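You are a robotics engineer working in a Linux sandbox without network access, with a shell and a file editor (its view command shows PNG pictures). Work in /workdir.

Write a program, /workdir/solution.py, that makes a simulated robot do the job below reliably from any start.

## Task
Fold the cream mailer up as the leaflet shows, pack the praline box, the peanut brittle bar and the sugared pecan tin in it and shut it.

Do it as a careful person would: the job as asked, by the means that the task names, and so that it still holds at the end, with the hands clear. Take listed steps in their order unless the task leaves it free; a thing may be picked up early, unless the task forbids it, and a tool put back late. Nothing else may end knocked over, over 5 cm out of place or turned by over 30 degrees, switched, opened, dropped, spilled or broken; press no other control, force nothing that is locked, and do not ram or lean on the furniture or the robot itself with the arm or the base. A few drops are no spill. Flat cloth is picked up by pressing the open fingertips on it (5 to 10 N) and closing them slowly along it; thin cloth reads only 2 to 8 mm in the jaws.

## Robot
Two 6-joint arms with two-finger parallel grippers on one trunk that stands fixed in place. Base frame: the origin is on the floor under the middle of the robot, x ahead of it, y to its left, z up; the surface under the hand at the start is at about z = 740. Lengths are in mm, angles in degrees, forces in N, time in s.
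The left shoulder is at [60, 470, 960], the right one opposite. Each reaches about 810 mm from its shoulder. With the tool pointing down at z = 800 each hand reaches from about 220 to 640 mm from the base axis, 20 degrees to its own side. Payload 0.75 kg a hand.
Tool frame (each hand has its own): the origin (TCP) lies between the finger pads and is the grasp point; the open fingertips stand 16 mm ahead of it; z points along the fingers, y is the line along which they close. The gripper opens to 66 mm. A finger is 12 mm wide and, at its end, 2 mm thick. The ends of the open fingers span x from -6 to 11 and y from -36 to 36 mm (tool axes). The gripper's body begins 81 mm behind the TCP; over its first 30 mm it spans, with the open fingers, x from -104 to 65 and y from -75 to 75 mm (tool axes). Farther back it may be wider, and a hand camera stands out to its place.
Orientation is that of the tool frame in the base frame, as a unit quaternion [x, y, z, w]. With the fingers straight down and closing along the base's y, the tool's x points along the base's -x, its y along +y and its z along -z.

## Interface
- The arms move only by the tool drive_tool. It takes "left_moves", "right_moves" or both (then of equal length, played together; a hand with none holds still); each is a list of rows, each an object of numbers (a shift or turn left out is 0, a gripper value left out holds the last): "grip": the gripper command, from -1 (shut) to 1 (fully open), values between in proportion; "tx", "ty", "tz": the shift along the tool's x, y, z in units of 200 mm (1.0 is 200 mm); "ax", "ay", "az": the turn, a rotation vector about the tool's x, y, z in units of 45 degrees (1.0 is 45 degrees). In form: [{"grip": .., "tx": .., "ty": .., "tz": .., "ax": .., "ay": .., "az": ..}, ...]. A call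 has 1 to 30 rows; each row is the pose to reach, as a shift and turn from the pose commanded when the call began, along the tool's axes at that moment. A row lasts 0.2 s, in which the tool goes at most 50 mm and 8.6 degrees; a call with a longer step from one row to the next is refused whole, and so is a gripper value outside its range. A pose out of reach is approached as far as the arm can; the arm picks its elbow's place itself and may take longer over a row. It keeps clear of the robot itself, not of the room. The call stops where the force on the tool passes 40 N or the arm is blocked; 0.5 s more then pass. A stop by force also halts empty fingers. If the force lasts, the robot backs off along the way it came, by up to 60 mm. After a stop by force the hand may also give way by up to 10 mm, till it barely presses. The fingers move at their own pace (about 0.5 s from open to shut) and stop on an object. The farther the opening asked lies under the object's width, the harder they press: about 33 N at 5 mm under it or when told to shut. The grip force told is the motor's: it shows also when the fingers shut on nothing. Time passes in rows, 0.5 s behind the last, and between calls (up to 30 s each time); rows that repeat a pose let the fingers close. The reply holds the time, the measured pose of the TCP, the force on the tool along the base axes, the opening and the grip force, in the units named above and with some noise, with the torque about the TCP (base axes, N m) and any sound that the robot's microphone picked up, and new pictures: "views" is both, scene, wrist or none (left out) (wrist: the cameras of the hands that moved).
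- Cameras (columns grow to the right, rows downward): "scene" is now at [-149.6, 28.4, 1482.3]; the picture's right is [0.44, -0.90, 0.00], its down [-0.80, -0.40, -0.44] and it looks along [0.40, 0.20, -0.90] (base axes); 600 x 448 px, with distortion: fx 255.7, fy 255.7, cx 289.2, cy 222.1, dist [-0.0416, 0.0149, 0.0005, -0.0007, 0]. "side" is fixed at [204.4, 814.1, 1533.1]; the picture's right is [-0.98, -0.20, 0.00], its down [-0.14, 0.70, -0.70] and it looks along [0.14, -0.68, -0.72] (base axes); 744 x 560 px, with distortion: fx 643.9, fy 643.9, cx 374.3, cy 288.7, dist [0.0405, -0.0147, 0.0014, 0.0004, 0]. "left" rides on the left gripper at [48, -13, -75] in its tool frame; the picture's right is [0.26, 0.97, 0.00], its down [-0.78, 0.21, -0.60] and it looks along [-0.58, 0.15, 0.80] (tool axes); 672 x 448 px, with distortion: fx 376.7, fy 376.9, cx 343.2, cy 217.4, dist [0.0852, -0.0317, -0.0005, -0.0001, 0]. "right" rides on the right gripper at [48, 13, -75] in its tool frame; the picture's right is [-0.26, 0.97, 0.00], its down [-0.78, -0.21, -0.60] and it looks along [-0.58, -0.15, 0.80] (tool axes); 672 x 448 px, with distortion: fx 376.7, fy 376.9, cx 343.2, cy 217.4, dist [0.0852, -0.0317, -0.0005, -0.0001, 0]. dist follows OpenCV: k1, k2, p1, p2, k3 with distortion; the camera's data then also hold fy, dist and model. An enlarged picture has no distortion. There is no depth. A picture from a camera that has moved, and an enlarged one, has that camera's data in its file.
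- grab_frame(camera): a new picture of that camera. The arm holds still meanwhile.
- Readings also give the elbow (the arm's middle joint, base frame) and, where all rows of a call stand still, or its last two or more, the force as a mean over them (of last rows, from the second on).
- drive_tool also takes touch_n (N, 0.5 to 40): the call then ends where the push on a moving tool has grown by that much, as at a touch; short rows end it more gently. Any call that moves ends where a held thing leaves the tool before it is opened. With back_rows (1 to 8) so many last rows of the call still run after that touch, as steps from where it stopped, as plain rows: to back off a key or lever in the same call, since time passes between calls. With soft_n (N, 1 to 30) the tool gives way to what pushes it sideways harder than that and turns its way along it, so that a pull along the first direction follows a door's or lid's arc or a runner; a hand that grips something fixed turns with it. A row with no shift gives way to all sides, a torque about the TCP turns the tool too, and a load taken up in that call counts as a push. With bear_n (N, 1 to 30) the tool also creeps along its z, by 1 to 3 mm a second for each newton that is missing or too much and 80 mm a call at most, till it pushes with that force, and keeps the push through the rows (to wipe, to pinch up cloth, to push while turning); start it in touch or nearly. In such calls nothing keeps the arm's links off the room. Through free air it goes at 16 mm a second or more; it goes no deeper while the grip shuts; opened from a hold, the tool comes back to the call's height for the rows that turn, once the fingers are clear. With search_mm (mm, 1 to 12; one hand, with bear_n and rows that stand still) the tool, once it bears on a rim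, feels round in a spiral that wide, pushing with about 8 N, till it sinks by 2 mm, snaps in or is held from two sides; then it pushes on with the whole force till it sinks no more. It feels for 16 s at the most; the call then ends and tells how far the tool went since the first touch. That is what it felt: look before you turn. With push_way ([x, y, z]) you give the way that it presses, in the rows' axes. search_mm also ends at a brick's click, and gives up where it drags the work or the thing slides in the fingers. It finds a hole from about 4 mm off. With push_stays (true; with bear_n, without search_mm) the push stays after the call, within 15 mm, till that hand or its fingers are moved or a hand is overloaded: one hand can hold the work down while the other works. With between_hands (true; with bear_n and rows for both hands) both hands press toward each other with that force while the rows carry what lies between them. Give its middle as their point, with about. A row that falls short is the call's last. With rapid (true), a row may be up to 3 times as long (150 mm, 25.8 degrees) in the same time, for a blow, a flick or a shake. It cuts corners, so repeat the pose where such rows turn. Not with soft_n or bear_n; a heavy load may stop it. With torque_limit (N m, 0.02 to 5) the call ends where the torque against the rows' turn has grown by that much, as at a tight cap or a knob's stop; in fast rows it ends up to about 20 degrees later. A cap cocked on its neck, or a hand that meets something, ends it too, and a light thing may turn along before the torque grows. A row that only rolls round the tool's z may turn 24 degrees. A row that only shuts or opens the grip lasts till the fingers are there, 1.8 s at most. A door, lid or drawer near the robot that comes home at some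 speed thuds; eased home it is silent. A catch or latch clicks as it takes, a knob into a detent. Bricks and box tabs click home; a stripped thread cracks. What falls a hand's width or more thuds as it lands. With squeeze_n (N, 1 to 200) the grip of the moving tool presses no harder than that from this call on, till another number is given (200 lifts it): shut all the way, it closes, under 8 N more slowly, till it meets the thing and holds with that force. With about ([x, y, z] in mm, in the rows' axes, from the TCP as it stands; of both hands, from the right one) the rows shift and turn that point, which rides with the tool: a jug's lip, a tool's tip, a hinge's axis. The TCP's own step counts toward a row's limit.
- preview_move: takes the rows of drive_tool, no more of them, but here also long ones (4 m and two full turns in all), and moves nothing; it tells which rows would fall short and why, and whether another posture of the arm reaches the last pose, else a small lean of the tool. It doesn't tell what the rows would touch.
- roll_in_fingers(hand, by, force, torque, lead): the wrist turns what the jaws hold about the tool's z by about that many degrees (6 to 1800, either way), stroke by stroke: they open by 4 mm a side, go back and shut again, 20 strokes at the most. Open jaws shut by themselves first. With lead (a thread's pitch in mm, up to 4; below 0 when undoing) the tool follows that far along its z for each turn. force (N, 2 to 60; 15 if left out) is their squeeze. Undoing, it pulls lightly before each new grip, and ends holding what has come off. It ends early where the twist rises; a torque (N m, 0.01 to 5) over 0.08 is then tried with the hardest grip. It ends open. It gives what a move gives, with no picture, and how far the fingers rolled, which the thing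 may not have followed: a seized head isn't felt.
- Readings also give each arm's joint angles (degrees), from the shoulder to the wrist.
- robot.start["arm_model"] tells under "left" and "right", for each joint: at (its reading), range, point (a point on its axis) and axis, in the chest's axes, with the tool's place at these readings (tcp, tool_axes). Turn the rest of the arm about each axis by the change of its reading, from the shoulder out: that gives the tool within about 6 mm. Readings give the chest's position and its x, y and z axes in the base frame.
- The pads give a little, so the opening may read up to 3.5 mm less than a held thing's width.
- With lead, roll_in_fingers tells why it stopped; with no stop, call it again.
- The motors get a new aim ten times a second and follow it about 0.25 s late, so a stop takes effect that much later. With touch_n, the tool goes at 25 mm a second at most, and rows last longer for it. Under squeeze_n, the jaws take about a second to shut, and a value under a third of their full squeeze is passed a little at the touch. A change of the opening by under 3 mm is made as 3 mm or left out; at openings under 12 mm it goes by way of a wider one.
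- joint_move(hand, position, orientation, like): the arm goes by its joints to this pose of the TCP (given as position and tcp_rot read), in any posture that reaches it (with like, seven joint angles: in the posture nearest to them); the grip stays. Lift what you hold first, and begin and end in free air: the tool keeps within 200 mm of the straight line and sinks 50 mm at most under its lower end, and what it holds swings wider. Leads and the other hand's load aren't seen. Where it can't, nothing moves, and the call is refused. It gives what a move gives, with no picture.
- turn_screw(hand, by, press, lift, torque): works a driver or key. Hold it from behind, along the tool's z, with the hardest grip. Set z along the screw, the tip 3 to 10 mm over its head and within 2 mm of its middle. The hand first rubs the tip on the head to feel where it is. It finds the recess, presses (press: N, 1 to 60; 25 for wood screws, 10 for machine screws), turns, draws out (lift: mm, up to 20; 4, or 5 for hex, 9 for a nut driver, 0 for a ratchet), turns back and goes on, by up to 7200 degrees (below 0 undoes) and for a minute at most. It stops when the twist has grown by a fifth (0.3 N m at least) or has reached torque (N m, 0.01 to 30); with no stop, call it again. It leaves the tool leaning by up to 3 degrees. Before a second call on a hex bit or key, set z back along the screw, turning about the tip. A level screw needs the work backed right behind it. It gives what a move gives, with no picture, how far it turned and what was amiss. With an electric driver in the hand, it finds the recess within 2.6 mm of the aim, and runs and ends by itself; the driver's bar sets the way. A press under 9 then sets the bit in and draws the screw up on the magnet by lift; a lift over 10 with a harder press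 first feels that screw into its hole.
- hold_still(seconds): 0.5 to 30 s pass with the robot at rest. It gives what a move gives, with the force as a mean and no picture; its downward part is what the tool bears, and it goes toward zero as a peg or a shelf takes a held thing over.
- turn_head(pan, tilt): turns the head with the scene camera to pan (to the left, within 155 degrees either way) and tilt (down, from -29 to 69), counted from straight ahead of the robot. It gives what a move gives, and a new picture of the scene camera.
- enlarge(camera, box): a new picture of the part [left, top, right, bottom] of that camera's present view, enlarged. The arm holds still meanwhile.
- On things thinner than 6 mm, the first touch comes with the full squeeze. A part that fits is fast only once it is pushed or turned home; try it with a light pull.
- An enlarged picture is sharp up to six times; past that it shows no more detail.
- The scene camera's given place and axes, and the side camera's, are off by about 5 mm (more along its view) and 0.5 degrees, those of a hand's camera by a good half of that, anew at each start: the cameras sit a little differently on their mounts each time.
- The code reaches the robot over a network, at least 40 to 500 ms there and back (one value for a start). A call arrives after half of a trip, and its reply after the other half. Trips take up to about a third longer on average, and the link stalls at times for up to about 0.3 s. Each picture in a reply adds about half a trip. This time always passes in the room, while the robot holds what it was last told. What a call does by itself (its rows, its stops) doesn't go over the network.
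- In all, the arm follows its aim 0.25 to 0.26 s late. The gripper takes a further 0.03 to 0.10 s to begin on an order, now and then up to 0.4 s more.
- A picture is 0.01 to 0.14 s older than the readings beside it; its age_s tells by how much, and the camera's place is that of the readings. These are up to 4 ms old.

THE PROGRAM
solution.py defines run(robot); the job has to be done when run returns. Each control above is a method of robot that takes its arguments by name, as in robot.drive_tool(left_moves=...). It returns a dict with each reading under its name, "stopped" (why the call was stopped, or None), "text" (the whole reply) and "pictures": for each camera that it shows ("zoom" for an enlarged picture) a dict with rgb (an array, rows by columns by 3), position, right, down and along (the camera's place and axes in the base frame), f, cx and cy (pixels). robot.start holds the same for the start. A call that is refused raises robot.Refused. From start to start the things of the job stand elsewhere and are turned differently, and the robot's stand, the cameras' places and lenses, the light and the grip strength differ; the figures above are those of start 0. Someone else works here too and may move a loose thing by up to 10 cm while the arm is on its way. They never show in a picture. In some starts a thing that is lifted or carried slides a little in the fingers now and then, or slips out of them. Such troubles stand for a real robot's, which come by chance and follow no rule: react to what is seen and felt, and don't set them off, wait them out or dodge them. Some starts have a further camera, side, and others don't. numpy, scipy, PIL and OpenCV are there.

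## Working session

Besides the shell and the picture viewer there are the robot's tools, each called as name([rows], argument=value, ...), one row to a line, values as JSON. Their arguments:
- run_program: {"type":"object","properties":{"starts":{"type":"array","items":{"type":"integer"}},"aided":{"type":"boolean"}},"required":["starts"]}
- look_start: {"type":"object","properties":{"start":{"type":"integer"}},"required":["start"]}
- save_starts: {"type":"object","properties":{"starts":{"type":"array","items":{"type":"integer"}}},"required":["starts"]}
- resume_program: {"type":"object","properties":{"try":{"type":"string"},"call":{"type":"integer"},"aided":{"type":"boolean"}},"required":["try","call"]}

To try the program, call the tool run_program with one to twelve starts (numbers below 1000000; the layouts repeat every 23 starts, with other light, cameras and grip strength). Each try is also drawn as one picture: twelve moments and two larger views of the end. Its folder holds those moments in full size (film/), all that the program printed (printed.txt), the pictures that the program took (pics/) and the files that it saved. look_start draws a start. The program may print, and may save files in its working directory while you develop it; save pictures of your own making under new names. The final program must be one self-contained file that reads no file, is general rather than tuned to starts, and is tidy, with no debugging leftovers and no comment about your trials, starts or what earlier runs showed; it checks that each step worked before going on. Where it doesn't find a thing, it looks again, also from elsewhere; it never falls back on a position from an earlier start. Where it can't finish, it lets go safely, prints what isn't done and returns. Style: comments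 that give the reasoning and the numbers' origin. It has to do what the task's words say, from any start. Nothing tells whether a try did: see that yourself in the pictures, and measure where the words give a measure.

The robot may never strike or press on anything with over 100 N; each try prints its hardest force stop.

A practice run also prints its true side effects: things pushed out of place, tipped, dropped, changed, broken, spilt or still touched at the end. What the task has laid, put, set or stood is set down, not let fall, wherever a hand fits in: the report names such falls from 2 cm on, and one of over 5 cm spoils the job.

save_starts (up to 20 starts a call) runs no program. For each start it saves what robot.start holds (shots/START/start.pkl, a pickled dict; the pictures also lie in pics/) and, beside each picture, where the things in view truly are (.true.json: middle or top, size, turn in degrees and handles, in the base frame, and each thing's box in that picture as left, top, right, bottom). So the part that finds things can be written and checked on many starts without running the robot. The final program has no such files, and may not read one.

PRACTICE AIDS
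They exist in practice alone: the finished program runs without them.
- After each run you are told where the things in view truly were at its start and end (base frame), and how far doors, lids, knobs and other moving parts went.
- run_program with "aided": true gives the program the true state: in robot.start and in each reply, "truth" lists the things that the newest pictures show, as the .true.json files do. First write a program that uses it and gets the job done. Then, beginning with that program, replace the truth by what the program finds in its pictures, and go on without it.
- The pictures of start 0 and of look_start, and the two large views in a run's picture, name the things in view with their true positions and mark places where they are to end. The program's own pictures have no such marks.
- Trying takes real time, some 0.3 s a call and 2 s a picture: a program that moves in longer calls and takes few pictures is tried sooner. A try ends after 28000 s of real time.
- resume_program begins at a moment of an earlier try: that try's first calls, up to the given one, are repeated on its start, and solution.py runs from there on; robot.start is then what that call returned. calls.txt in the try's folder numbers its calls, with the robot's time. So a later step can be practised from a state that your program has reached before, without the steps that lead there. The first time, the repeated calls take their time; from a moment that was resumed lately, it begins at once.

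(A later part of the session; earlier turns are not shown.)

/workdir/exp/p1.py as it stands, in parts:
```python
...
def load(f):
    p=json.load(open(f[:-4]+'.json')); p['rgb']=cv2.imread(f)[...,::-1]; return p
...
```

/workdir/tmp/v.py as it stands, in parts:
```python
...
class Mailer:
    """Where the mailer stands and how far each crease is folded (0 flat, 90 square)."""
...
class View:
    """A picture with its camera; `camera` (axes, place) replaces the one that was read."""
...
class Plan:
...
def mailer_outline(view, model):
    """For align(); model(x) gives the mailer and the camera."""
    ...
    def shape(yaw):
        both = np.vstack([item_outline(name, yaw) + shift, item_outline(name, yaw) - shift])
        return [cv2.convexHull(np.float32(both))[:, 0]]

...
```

```bash
cd /workdir; cat src/g_shut.py src/h_run.py src/z_dev.py
```

```text
class Shutter(Folder):
    """Packs the open box and shuts it."""

    def lean_back(self):
        """The gripper is wider than the box is deep, so back wall and lid have to lean out of its way."""
        self.hold("left", "top")
        R = self.box.R @ axes(leaning(1, 30, -25), Y, -X)

        def tip(a, off=0):
            return Way(self.box.folded({"back": a}).on("tuck", 10, 232, CARD + 4 + off), R, 0, step=14)

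        self.enter("right", tip(90, 10), 200)
        self.move("right", *[tip(a) for a in (80, 70, 60)], Way(), Way(), tip(80, 10))
        self.leave("right")
        self.look({"back": 64})

    def pack(self, name):
        """Stacks the item in the middle, as the wings and the tuck flap will hang down along the walls."""
        self.release()
        self.take(name)
        hand, _, offset = self.carried
        s = SIDE[hand]
        p, held = self.arm[hand].aim
        R = self.box.R @ reaching(-s * X, np.degrees(np.arccos(-held[2, 2])))
        layer = len(self.packed)
        # The fingers' backs need more room, the deeper they go; the leaning back wall gives it.
        y = 12 if layer == 0 else 7
        at = lambda x, y, z: self.box.at(x, y, z) - R @ offset
        foot = CARD + ITEM_HEIGHT * layer
        beside = at(s * 210, -10, 30)
        # On the way there the wrist must roll the way round that keeps off its stop.
        rolls = [bearing(q - shoulder(hand)) + wrap(bearing(-A[:, 0]) - bearing(q - shoulder(hand))) for q, A in ((p, held), (beside, R))]
        self.move(hand, Way((p + beside) / 2, rot_z((rolls[1] - rolls[0]) / 2) @ held), Way(beside, R))
        self.look()
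        self.check_load()
        self.move(hand, Way(at(s * 190, -10, 85), R), Way(at(0, -10, 85)), Way(at(0, y, 70)))
        self.set_down(at(0, y, foot))
        self.move(hand, Way(at(0, y, 75), step=12), Way(at(0, 0, 95)))
        self.leave(hand)
        self.packed.append(name)
        self.look()

    def crease_tuck(self):
        """Twists the flap in a pinch, and so brings the back wall upright.

        Its spring against the front wall is all that holds the lid shut, so it is bent to 100 only.
        """
        self.hold("left", "top")
        rest, bent = self.box.angles["back"], self.box.angles["tuck"]

        def grip(a, back, off=0, width=None):
            A, t = self.box.folded({"back": back, "tuck": a}).frames()["tuck"]
            z = -sin(80) * X - cos(80) * Y
            return Way(A @ (np.array([42, 218, CARD / 2]) - off * z) + t, A @ axes(z, Z, Y), width, step=14)

        self.enter("right", grip(bent, rest, 60, 50), 170)
        self.move("right", grip(bent, rest), Way(width=0), Way(), Way())
        self.check_pinch("right", "tuck flap")
        self.move("right", *[grip(a, np.interp(a - bent, (0, 40), (rest, 90))) for a in (10, 20, 30, 45, 60, 75, 90, 100) if a > bent])
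        self.pause(3)
        self.move("right", *[grip(a, 90) for a in (90, 78, 66)], Way(width=30), Way(), grip(60, 90, 60))
        self.leave("right", 160)
        self.look({"back": 89, "tuck": 56})

    def crease_wing(self, hand):
        """By a twist, as a push hard enough to break the crease would turn the box round."""
        s, name = SIDE[hand], hand + " wing"
        self.hold(OTHER[hand], "top")
        rest, z = self.box.angles[name], -s * cos(55) * X - sin(55) * Y

        def grip(a, off=0, width=None):
            A, t = self.box.folded({name: a}).frames()[name]
            return Way(A @ (np.array([s * 102, 148, CARD / 2]) - off * z) + t, A @ axes(z, Z, -Y), width, step=14)

        self.enter(hand, grip(rest, 50, 40), 160)
        self.move(hand, grip(rest), Way(width=0), Way(), Way())
        self.check_pinch(hand, "wing")
        self.move(hand, *[grip(a) for a in (10, 20, 30, 45, 58) if a > rest], Way())
        self.move(hand, grip(45), grip(34), Way(width=24), Way(), grip(30, 50))
        self.leave(hand, 150)
        self.look({name: 28})

    def fold_wing(self, hand):
        """Pinches the wing flat on the lid. It then stays past square and clears the side wall."""
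        s, name = SIDE[hand], hand + " wing"
        self.hold(OTHER[hand], "top")

        def tip(a, off=0, out=0, force=0):
            """One finger on the wing's outside; the other closes in on the lid's back."""
            frames = self.box.folded({name: a}).frames()
            (A, t), (L, lid) = frames[name], frames["lid"]
            p = A @ [s * (122 + out), 154, -off - np.interp(a, (0, 25, 90, 180), (7, 2, 1.5, 0))] + t
            width = 66 if a <= 90 else min(66, (p - lid) @ L[:, 2] + np.interp(a, (90, 130, 175), (22, 4, 0)))
            push = force * (A[:, 2] - 0.6 * (a < 50) * s * A[:, 0] - 0.5 * (a < 130) * L[:, 1])
            return Way(p - width / 2 * L[:, 2], L @ axes(-s * cos(15) * X - sin(15) * Y, Z, -Y), width, push, step=8)

        rest = self.box.angles[name]
        self.enter(hand, tip(rest - 10, 8, 45), 150)
        self.move(hand, tip(rest - 10, 4), *[tip(a, force=np.interp(a, (40, 90, 130, 150), (1, 2.5, 3, 0)))
                                             for a in (rest, *range(45, 136, 15), 145, 155, 165, 172) if a >= rest])
        self.move(hand, Way(width=0), Way(), Way(), squeeze_n=12)
        self.pause(4)
        self.move(hand, *[tip(a) for a in (160, 145, 130, 115, 100)], tip(90, 30), squeeze_n=200)
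        self.leave(hand, 130)
        self.look({name: 102})

    def crease_lid(self):
        self.hold("right", "top")
        R = self.box.R @ axes(leaning(-1, 35, 0), Y, -X)

        def tip(a, off=0, force=0):
            A, t = self.box.folded({"lid": a}).frames()["lid"]
            p = A @ [20, 174, -off - np.interp(a, (0, 24, 48), (14, 8, 1))] + t
            return Way(p, R, 0, force * (A[:, 2] - 0.5 * (a < 40) * A[:, 1]), step=8)

        self.enter("left", tip(0, 12), 215)
        self.move("left", tip(0), *[tip(a, force=np.interp(a, (16, 32), (5, 2))) for a in range(8, 65, 8)])
        self.pause(3)
        self.move("left", *[tip(a) for a in (52, 40, 30)])
        self.leave("left", 180)
        self.look({"lid": 33})

    def tuck_in(self):
        """One finger on the lid and one on the tuck flap bend the flap under and steer it behind the wall."""
        self.hold("right", "top")
        along = self.box.R[:, 0]

        def facing(y):
            down = np.cross(y, along)
            return axes(cos(16) * down + sin(16) * along, y, -along), down

        def span(lid, tuck, up=0, off=0, on_lid=0, on_tuck=0):
            frames = self.box.folded({"lid": lid, "tuck": tuck}).frames()
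            (L, l), (T, t) = frames["lid"], frames["tuck"]
            a, b = L @ [0, 165, -off] + l, T @ [0, 227, 0] + t
            R, down = facing(unit(a - b))
            return Way((a + b) / 2 - (up + 1.4) * down, R, np.linalg.norm(a - b), on_lid * L[:, 2] + on_tuck * T[:, 2], step=5)

        def push(lid, width=66, up=0, force=4):
            """The rear finger alone; the front one opens away from the wall."""
            L, l = self.box.folded({"lid": lid}).frames()["lid"]
            y = self.box.R @ rot(np.interp(lid, (62, 80), (24, 0)) * X) @ Y
            R, down = facing(y)
            return Way(L @ [0, 165, 0] + l - width / 2 * y - (up + 1.4) * down, R, width, force * L[:, 2], step=5)

        tuck = self.box.angles["tuck"]
        self.enter("left", span(38, tuck, 25, 3), 0)
        self.move("left", span(38, tuck, 8, 3))
        # The flap stops on the wings at 115; its edge then passes 10 mm behind the front wall.
        for stage in ([span(40, tuck, 0, 3, 0, 1), span(41, max(tuck, 68), 0, 3, 0, 3), span(42, 80, 0, 3, 0, 4)],
                      [span(42, 92, 0, 3, 0, 5), span(42, 104, 0, 2, 0, 6), span(43, 116, 0, 0, 1, 7)],
                      [span(50, 116, 0, 0, 2.5, 7), span(56, 116, 0, 0, 3, 7), span(62, 115, 0, 0, 3, 7)]):
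            self.move("left", *stage, Way(push=stage[-1].push))
        self.move("left", push(62, 46), push(62, 56), push(64))
        self.move("left", *[push(a) for a in (70, 78, 84, 90, 93)])
        self.pause(10)
        self.move("left", push(86, force=0), push(86, up=40, force=0))
        self.leave("left", 130)
        self.look({"lid": 91, "tuck": 89})


# ------------------------------------------------------------------ the job

class Job(Shutter):

    def __init__(self, robot):
        super().__init__(robot)
        self.packed = []

    def begin(self):
        for hand in HANDS:
            self.park(hand)
        self.face_table()
        self.look_flat()
        for hand in HANDS:
            self.learn_mount(hand)
        self.calibrate()

    def steps(self):
        """What to do, how, and how to tell that it is done; in the leaflet's order."""

        def at(name, low, high=180):
            return lambda: low < self.box.angles[name] < high

        def side(hand, low):
            return lambda: sum(self.box.angles[name] for name in rolled(hand, 0)) > low

        yield "find the mailer", self.begin, (), None
        yield "lay the blank straight", self.place, (), None
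        yield "crease the back wall", self.crease_back, (), at("back", 25)
        yield "crease the front wall", self.crease_front, (), at("front", 15)
        yield "fold the front wall up", self.fold_front, (), at("front", 70)
        yield "fold the back wall up", self.fold_back, (), at("back", 65)
        for hand in HANDS:
            for wall in ("back", "front"):
                yield f"fold the {hand} {wall} ear in", self.fold_ear, (hand, wall), at(f"{hand} {wall} ear", 65)
        for hand in HANDS[::-1]:
            yield f"crease the {hand} side", self.crease_side, (hand,), side(hand, 7)
            yield f"raise the {hand} side", self.raise_side, (hand,), side(hand, 38)
            yield f"lock the {hand} side", self.roll_side, (hand,), side(hand, 250)
        yield "lean the lid back", self.lean_back, (), at("back", 0, 68)
        for name in ITEMS:
            yield f"pack the {name}", self.pack, (name,), lambda: name in self.packed
        yield "fold the tuck flap", self.crease_tuck, (), at("tuck", 40)
        for hand in HANDS[::-1]:
            yield f"crease the {hand} wing", self.crease_wing, (hand,), at(hand + " wing", 15)
            yield f"fold the {hand} wing", self.fold_wing, (hand,), at(hand + " wing", 92)
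        yield "crease the lid", self.crease_lid, (), at("lid", 20)
        yield "shut the lid", self.tuck_in, (), at("lid", 84)

    def attempt(self, what, step, arguments, done):
        for _ in range(4):
            if done and done():
                return
            try:
                step(*arguments)
                if not done:
                    return
            except Trouble as trouble:
                print(f"Trying to {what}: {trouble}")
                self.retreat()
        if not (done and done()):
            raise Trouble(f"could not {what}")

    def retreat(self):
        """Sets down what is carried, lets go and parks both hands, the holder last."""
        for hand in HANDS:
            if hand != self.holder[0] and not self.parked(hand):
                self.move(hand, Way(self.where(hand)[0], width=min(self.reading[hand + "_width"] + 20, 66)), Way(), squeeze_n=200)
                self.leave(hand, 110, 40)
        self.release()

    def work(self):
        try:
            for step in self.steps():
                self.attempt(*step)
            self.release()
            print("The mailer is folded, packed and shut.")
        except Trouble as trouble:
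            print(f"Not done: {trouble}")
            self.retreat()


def run(robot):
    Job(robot).work()


# ================= dev layer
import pickle,os,sys,time,glob,traceback
DRY=os.environ.get('DRY')
np.set_printoptions(precision=1,suppress=True,linewidth=200)
LOG=open('log.txt','w')
def log(*a): print(*a,file=LOG,flush=True)
def myname(n): return n[13:].replace('lid wing','wing').replace('wall top','top').replace(' wall','').replace(' flap','')
def short(n): return ''.join(w[0] for w in n.replace('wing','W').replace('top','T').replace('tuck','K').replace('lid','D').split())
KNOWN={}
def pivot(n):
    P=PANELS[n]; y={'front ear':-76.1,'back ear':76.4,'wing':147.9}.get(n.split(' ',1)[-1],P[1][1]); return P[1][0],y,1.5
def true_mailer(T,known=KNOWN):
    ms=[t for t in T if t['name']=='cream mailer']; parts={myname(t['name']):t for t in T if 'now' in t}
    known.update({n:t['now'] for n,t in parts.items()})
    if not ms: return None
    m=ms[0]; hid=[]
    for n in parts:
        k=PANELS[n][0]
        while k!='floor':
            if k not in parts and k not in hid: hid.append(k)
            k=PANELS[k][0]
    mk=lambda x:Mailer(x[:3],rot_z(x[3])@rot([x[4],x[5],0]),{**known,**dict(zip(hid,x[6:]))})
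    def res(x):
        b=mk(x); F=b.frames(); o=[b.at(0,0,1.5)-m['centre'],[wrap(x[3]-m['yaw']),np.hypot(x[4],x[5])-m['tilt']],[.003*(v-known.get(k,0)) for k,v in zip(hid,x[6:])]]
        for n,t in parts.items(): o+=[F[n][0]@pivot(n)+F[n][1]-t['pivot'],60*(F[n][0]@PANELS[n][2]-t['axis'])]
        return np.concatenate(o)
    x=least_squares(res,[*m['centre'],m['yaw'],-m['tilt']-.01,0.01,*[known.get(k,0) for k in hid]],loss='soft_l1').x
    if m['tilt']<.6 and abs(x[2]-740)<1.5: x[2]=740; x[4:6]=0
    x[6:]=wrap(x[6:]-60)+60; known.update(zip(hid,x[6:]))
    return mk(x)
def floor_down(b):
    R=rot_z(b.yaw); return Mailer(np.r_[(b.at(0,44,1.5)-R@[0,44,1.5])[:2],740],R,b.angles),np.degrees(np.arcsin(-b.R[2,1]))
class Count:
    def __init__(s,robot): s._r=robot; s.n=0; s.start=robot.start; s.Refused=robot.Refused; s.last={}; s.pos={}
    def __getattr__(s,name):
        def f(**k):
            s.n+=1; r=getattr(s._r,name)(**k)
            if name=='preview_move': return r
            o=[]
            for l in r['text'].split('\n'):
                if any(w in l for w in ('sound','heard','click','thud')): o.append(l)
            if r.get('stopped'): o.append('STOP '+r['stopped'][:60])
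            for t in r.get('truth',[]):
                if 'now' in t:
                    n=short(myname(t['name'])); KNOWN[myname(t['name'])]=t['now']
                    if abs(t['now']-s.last.get(n,0))>2: s.last[n]=t['now']; o.append(f"{n}={t['now']:.0f}")
                elif t['name'] in ITEMS or t['name']=='cream mailer':
                    v=np.r_[t['centre'],t['yaw'],t['tilt']]; n=t['name'].split()[-1]
                    if abs(v-s.pos.get(n,0)).max()>1: s.pos[n]=v; o.append(f"{n}{np.round(v-[0,0,740,0,0]).astype(int)}".replace('  ',' '))
            s.note+=' '+' '.join(o) if o else ''
            return r
        return f
class Dev(Job):
    TRUE=True; STOP=None; looks=[]; states={}
    def call(s,name,**k):
        r=Job.call(s,name,**k)
        if s.robot.note and name not in('drive_tool',): log(f'  #{s.robot.n} {name[:5]}',s.robot.note); s.robot.note=''
        return r
    def move_both(s,ways,**k):
        try: Job.move_both(s,ways,**k)
        finally:
            o=[]
            for h in ways:
                p,R=s.where(h); b=s.box or Mailer([0,0,0],np.eye(3)); f=lambda v:','.join(f'{x:.0f}' for x in v)
                o.append(f"{h[0].upper()} {f(b.local(p))} e{f((p-s.arm[h].aim[0])@b.R)} w{s.reading[h+'_width']:.0f}")
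            fr=sys._getframe(1); fr=fr.f_back if fr.f_code.co_name=='move' else fr
            if s.robot.note or fr.f_code.co_name not in('enter','leave','lift_off') or max(abs(s.where(h)[0]-s.arm[h].aim[0]).max() for h in ways)>3: log(f'  #{s.robot.n} {fr.f_code.co_name}',*o,'|'+s.robot.note)
            s.robot.note=''
    def fit(s,view,expected):
        T=s.reading.get('truth'); b=true_mailer(T) if T else None; b=b and Mailer(s.G[0]@b.origin+s.G[1],s.G[0]@b.R,b.angles); prior=(s.box.origin,s.box.R,s.box.angles,s.tilt)
        pic=s.reading['pictures']['zoom']; t0=time.time()
        s.looks.append(dict(n=s.robot.n,step=s.step,pic={**pic,'rgb':cv2.imencode('.png',pic['rgb'])[1]},camera=view.camera,prior=prior,expected=expected,holder=s.holder,packed=list(s.packed),
            hands={h:(*s.where(h),s.reading[h+'_width']) for h in HANDS},true=b and (b.origin,b.R,b.angles),truth=T))
        if s.TRUE and b: s.box,s.tilt=floor_down(b)
        else:
            Job.fit(s,view,expected)
            o=f'  #{s.robot.n} SEE {s.box.origin[:2]} {s.box.yaw:.1f} tilt{s.tilt:.0f} '+' '.join(f'{short(n)}{v:.0f}' for n,v in s.box.angles.items() if n in expected or abs(v-prior[2][n])>3)
            if b:
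                c,tl=floor_down(b); o+=f' ERR {(s.box.origin-c.origin)[:2]} {wrap(s.box.yaw-c.yaw):.1f} '+' '.join(f'{short(n)}{v-c.angles[n]:+.0f}' for n,v in s.box.angles.items() if abs(v-c.angles[n])>4)
            log(o,f'({time.time()-t0:.1f}s)')
    def calibrate(s):
        Job.calibrate(s); T=s.reading.get('truth'); b=true_mailer(T) if T else None
        if b: G=s.box.R@b.R.T; s.G=(G,s.box.origin-G@b.origin)
        log('CAL',s.arm['left'].zero,s.arm['right'].zero,s.scene_error,b and ((s.box.origin-b.origin)[:2],round(wrap(s.box.yaw-b.yaw),1)))
    def attempt(s,what,step,arguments,done):
        if s.skip:
            if what!=s.skip: return
            s.skip=None
        s.step=what; log(f"== #{s.robot.n} t{s.reading['t']:.0f} {what}")
        st={k:v for k,v in s.__dict__.items() if k not in('robot','reading','arm','box','scene','skip')}
        s.states[s.robot.n]=pickle.dumps((st,{h:a.__dict__ for h,a in s.arm.items()},s.box and (s.box.origin,s.box.R,s.box.angles),getattr(s,'scene',None) and {k:v for k,v in s.scene.__dict__.items() if k not in('rgb','light','dark')},KNOWN,{k:v for k,v in s.reading.items() if k not in('pictures','arm_model')}))
        pickle.dump(s.states,open('states.pkl','wb'))
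        if what==s.STOP: raise KeyboardInterrupt
        n=[0]
        def again(*a):
            n[0]+=1
            if n[0]>1: print('again:',what,f'#{s.robot.n}'); log('== again',what)
            if n[0]>s.TRIES: raise KeyboardInterrupt
            try: step(*a)
            except Trouble as t: log('TROUBLE',t); raise
        Job.attempt(s,what,again,arguments,done)
    skip=None; TRIES=4
def run(robot):
    g=Dev(Count(robot)); g.robot.note=''; t0=time.time()
    if RESUME:
        st,arms,box,scene,kn,rd=pickle.loads(pickle.load(open(f'/workdir/runs/{RESUME[0]}/states.pkl','rb'))[RESUME[1]])
        g.__dict__.update(st); g.box=box and Mailer(*box); KNOWN.update(kn); g.robot.n=RESUME[1]; g.skip=g.step; g.reading={**rd,**robot.start}
        g.scene=View.__new__(View); g.scene.__dict__.update(scene)
        for h in HANDS: g.arm[h].__dict__.update(arms[h])
    try: g.work()
    except KeyboardInterrupt: print('stopped at',g.step)
    except Exception: print(traceback.format_exc()[-700:])
    finally:
        pickle.dump(g.looks,open('looks.pkl','wb')); log(f"END t{g.reading['t']:.0f} real {time.time()-t0:.0f}")
```

```bash
cd /workdir; cat sheet.py; cat exp/t1.py | head -60; nproc; free -g | head -2; ls runs | tail -12
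```

```text
import sys,glob,cv2,numpy as np
# usage: sheet.py [run|-] pattern cols width [first last]
run=sorted(glob.glob('/workdir/runs/*'))[-1] if sys.argv[1]=='-' else glob.glob(f'/workdir/runs/{int(sys.argv[1]):03d}_*')[0]
fs=sorted(glob.glob(f'{run}/{sys.argv[2]}')); cols=int(sys.argv[3]); w=int(sys.argv[4]); h=w*3//4
if len(sys.argv)>5: fs=eval('fs['+sys.argv[5]+']') if ':' in sys.argv[5] else [fs[int(i)] for i in sys.argv[5].split(',')]
ims=[]
for f in fs:
    im=cv2.resize(cv2.imread(f),(w,h),interpolation=cv2.INTER_AREA); cv2.putText(im,f.split('/')[-1][:-4],(3,16),0,.55,(0,255,0),2); ims.append(im)
while len(ims)%cols: ims.append(ims[0]*0)
cv2.imwrite('/workdir/tmp/a.png',np.vstack([np.hstack(ims[i:i+cols]) for i in range(0,len(ims),cols)])); print(run,len(fs))
import sys,time; sys.path.insert(0,'/workdir/tmp')
from v import *
import pickle,json
np.set_printoptions(precision=1,suppress=True,linewidth=200)
ims=[]
def overlay(view,box,camera=None):
    im=np.ascontiguousarray(view.rgb[...,::-1].astype('u1')); im[view.dark>0]=(90,0,0)
    px,n,s=mailer_outline(view,lambda x:(box,camera or view.camera))([0])
    for p,k in zip(px([0]),s): cv2.circle(im,tuple(np.int32(p*16)),20,(0,0,255) if k else (0,200,0),-1,cv2.LINE_AA,4)
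    return im
if __name__=='__main__':
  for n in range(23):
    st=pickle.load(open(f'shots/{n}/start.pkl','rb'))
    T={t['name']:t for t in json.load(open(f'shots/{n}/pics/000_scene.true.json'))['things']}['cream mailer']
    t0=time.time(); v=View(st['pictures']['scene']); b,q=find_blank(v); o=[n,b.origin[:2]-T['centre'][:2],round(wrap(b.yaw-T['yaw']),1),round(q,2),round(time.time()-t0,2)]
    for h in HANDS:
        w=View(st['pictures'][h]); x,C,f,s=align(w,mailer_outline(w,lambda x:(b,nudged(w.camera,x))),[3,3,3,10,10,10,.5],(60,40,24,12,6,4))
        o+=['|',x,round(f),s,np.sqrt(np.diag(C))[3:6]]
        if n in (0,8,9,13,16,21): ims.append(overlay(w,b,nudged(w.camera,x)))
    print(*o)
  cv2.imwrite('tmp/a.png',cv2.resize(np.vstack([np.hstack(ims[i:i+4]) for i in (0,4,8)]),None,fx=.7,fy=.7,interpolation=cv2.INTER_AREA))
2
               total        used        free      shared  buff/cache   available
Mem:               3           0           3           0           0           3
058_start9
059_start0
059_start15
059_start4
059_start9
060_start0
060_start15
060_start4
061_start13
061_start22
061_start3
061_start8
```

```bash
cd /workdir; cat runs/061_start13/log.txt | cut -c1-220 | grep -n "==" ; python - <<'E'
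import pickle,glob
for f in sorted(glob.glob('runs/06[01]_start*/looks.pkl')):
    L=pickle.load(open(f,'rb')); print(f,len(L))
E
```

```text
1:== #0 t0 find the mailer
4:== #43 t46 lay the blank straight
31:== #133 t138 crease the back wall
40:== #167 t198 crease the front wall
50:== #197 t237 fold the front wall up
57:== #218 t277 fold the back wall up
63:== #237 t321 fold the left back ear in
68:== #258 t356 fold the left front ear in
71:== #270 t383 fold the right back ear in
77:== #296 t427 fold the right front ear in
80:== #308 t454 crease the right side
88:== #329 t484 raise the right side
91:== #343 t514 lock the right side
100:== #368 t548 crease the left side
112:== #403 t596 raise the left side
115:== #417 t627 lock the left side
123:== #440 t660 lean the lid back
128:== #463 t692 pack the praline box
139:== #497 t737 pack the peanut brittle bar
149:== #523 t769 pack the sugared pecan tin
159:== #549 t799 fold the tuck flap
166:== #572 t835 crease the right wing
170:== #585 t853 fold the right wing
174:== #599 t880 crease the left wing
180:== #624 t913 fold the left wing
184:== #638 t940 crease the lid
188:== #650 t963 shut the lid
runs/060_start0/looks.pkl 10
runs/060_start15/looks.pkl 10
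runs/060_start4/looks.pkl 23
runs/061_start13/looks.pkl 45
runs/061_start22/looks.pkl 7
runs/061_start3/looks.pkl 7
runs/061_start8/looks.pkl 46
```

```bash
cd /workdir; cat > exp/looks.py <<'E'
import sys,time,pickle; sys.path.insert(0,'/workdir/tmp')
from v import *
np.set_printoptions(precision=1,suppress=True,linewidth=200)
def load(run):
    L=pickle.load(open(f'/workdir/runs/{run}/looks.pkl','rb'))
    for l in L: l['run']=run
    return L
def view_of(l): return View({**l['pic'],'rgb':cv2.imdecode(l['pic']['rgb'],1)},l['camera'])
def raw(l): return np.ascontiguousarray(cv2.imdecode(l['pic']['rgb'],1)[...,::-1])
def overlay(l,box,view=None,dark=False):
    view=view or view_of(l); im=raw(l)
    if dark: im[view.dark>0]=(90,0,0)
    px,n,s=mailer_outline(view,lambda x:(box,view.camera))([0])
    for p,k in zip(px([0]),s): cv2.circle(im,tuple(np.int32(p*16)),16,(0,0,255) if k else (0,200,0),-1,cv2.LINE_AA,4)
    return im
def tile(ims,cols,labels=None,scale=1,out='/workdir/tmp/a.png'):
    h=max(i.shape[0] for i in ims); w=max(i.shape[1] for i in ims); o=[]
    for k,i in enumerate(ims):
        t=np.zeros((h,w,3),'u1'); t[:i.shape[0],:i.shape[1]]=i
        t=cv2.resize(t,None,fx=scale,fy=scale,interpolation=cv2.INTER_AREA)
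        if labels: cv2.putText(t,str(labels[k]),(3,14),0,.45,(0,255,0),1,cv2.LINE_AA)
        o.append(t)
    while len(o)%cols: o.append(o[0]*0)
    cv2.imwrite(out,np.vstack([np.hstack(o[i:i+cols]) for i in range(0,len(o),cols)]))
if __name__=='__main__':
    L=load(sys.argv[1]); ids=eval(sys.argv[2]); print(raw(L[0]).shape)
    tile([overlay(L[i],Mailer(*L[i]['true'])) if len(sys.argv)>5 else raw(L[i]) for i in ids],int(sys.argv[3]),[f"{i} {L[i]['step']}" for i in ids],float(sys.argv[4]))
E
python exp/looks.py 061_start13 'range(0,24)' 4 0.75
```

```text
(447, 600, 3)
```

View /workdir/tmp/a.png

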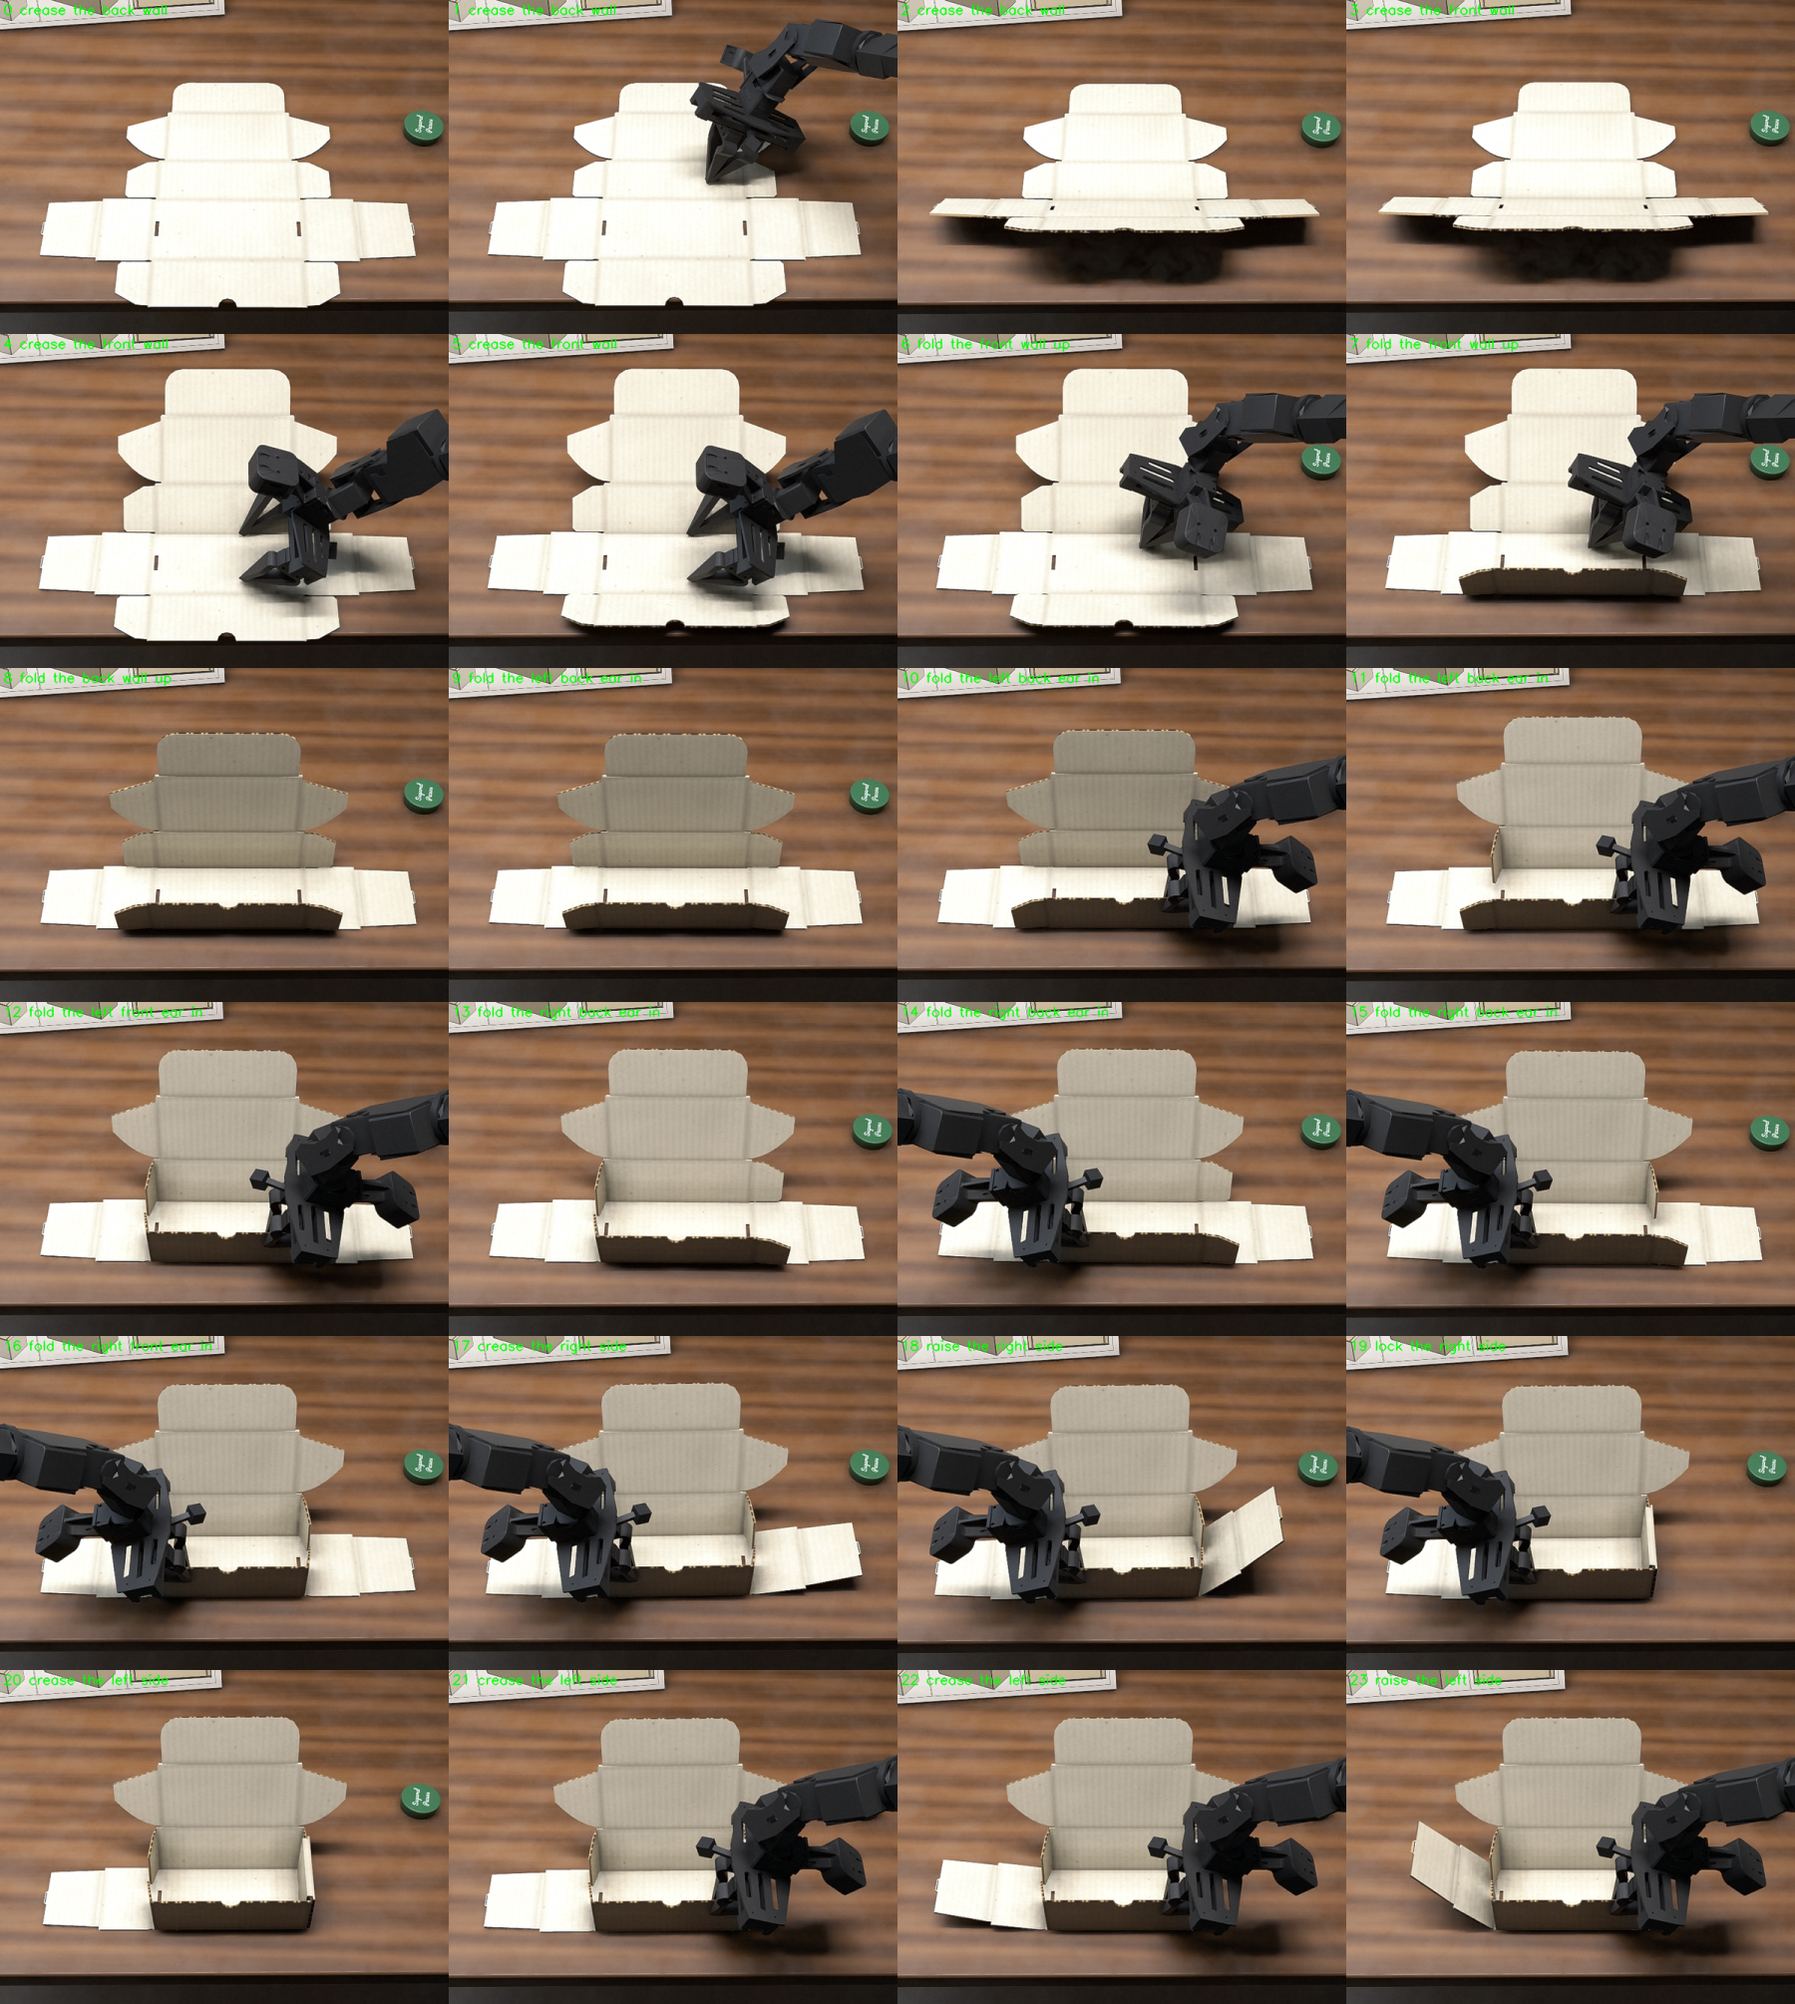

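```bash
cd /workdir; python exp/looks.py 061_start13 'range(24,44)' 4 0.75
```

```text
(447, 600, 3)
```

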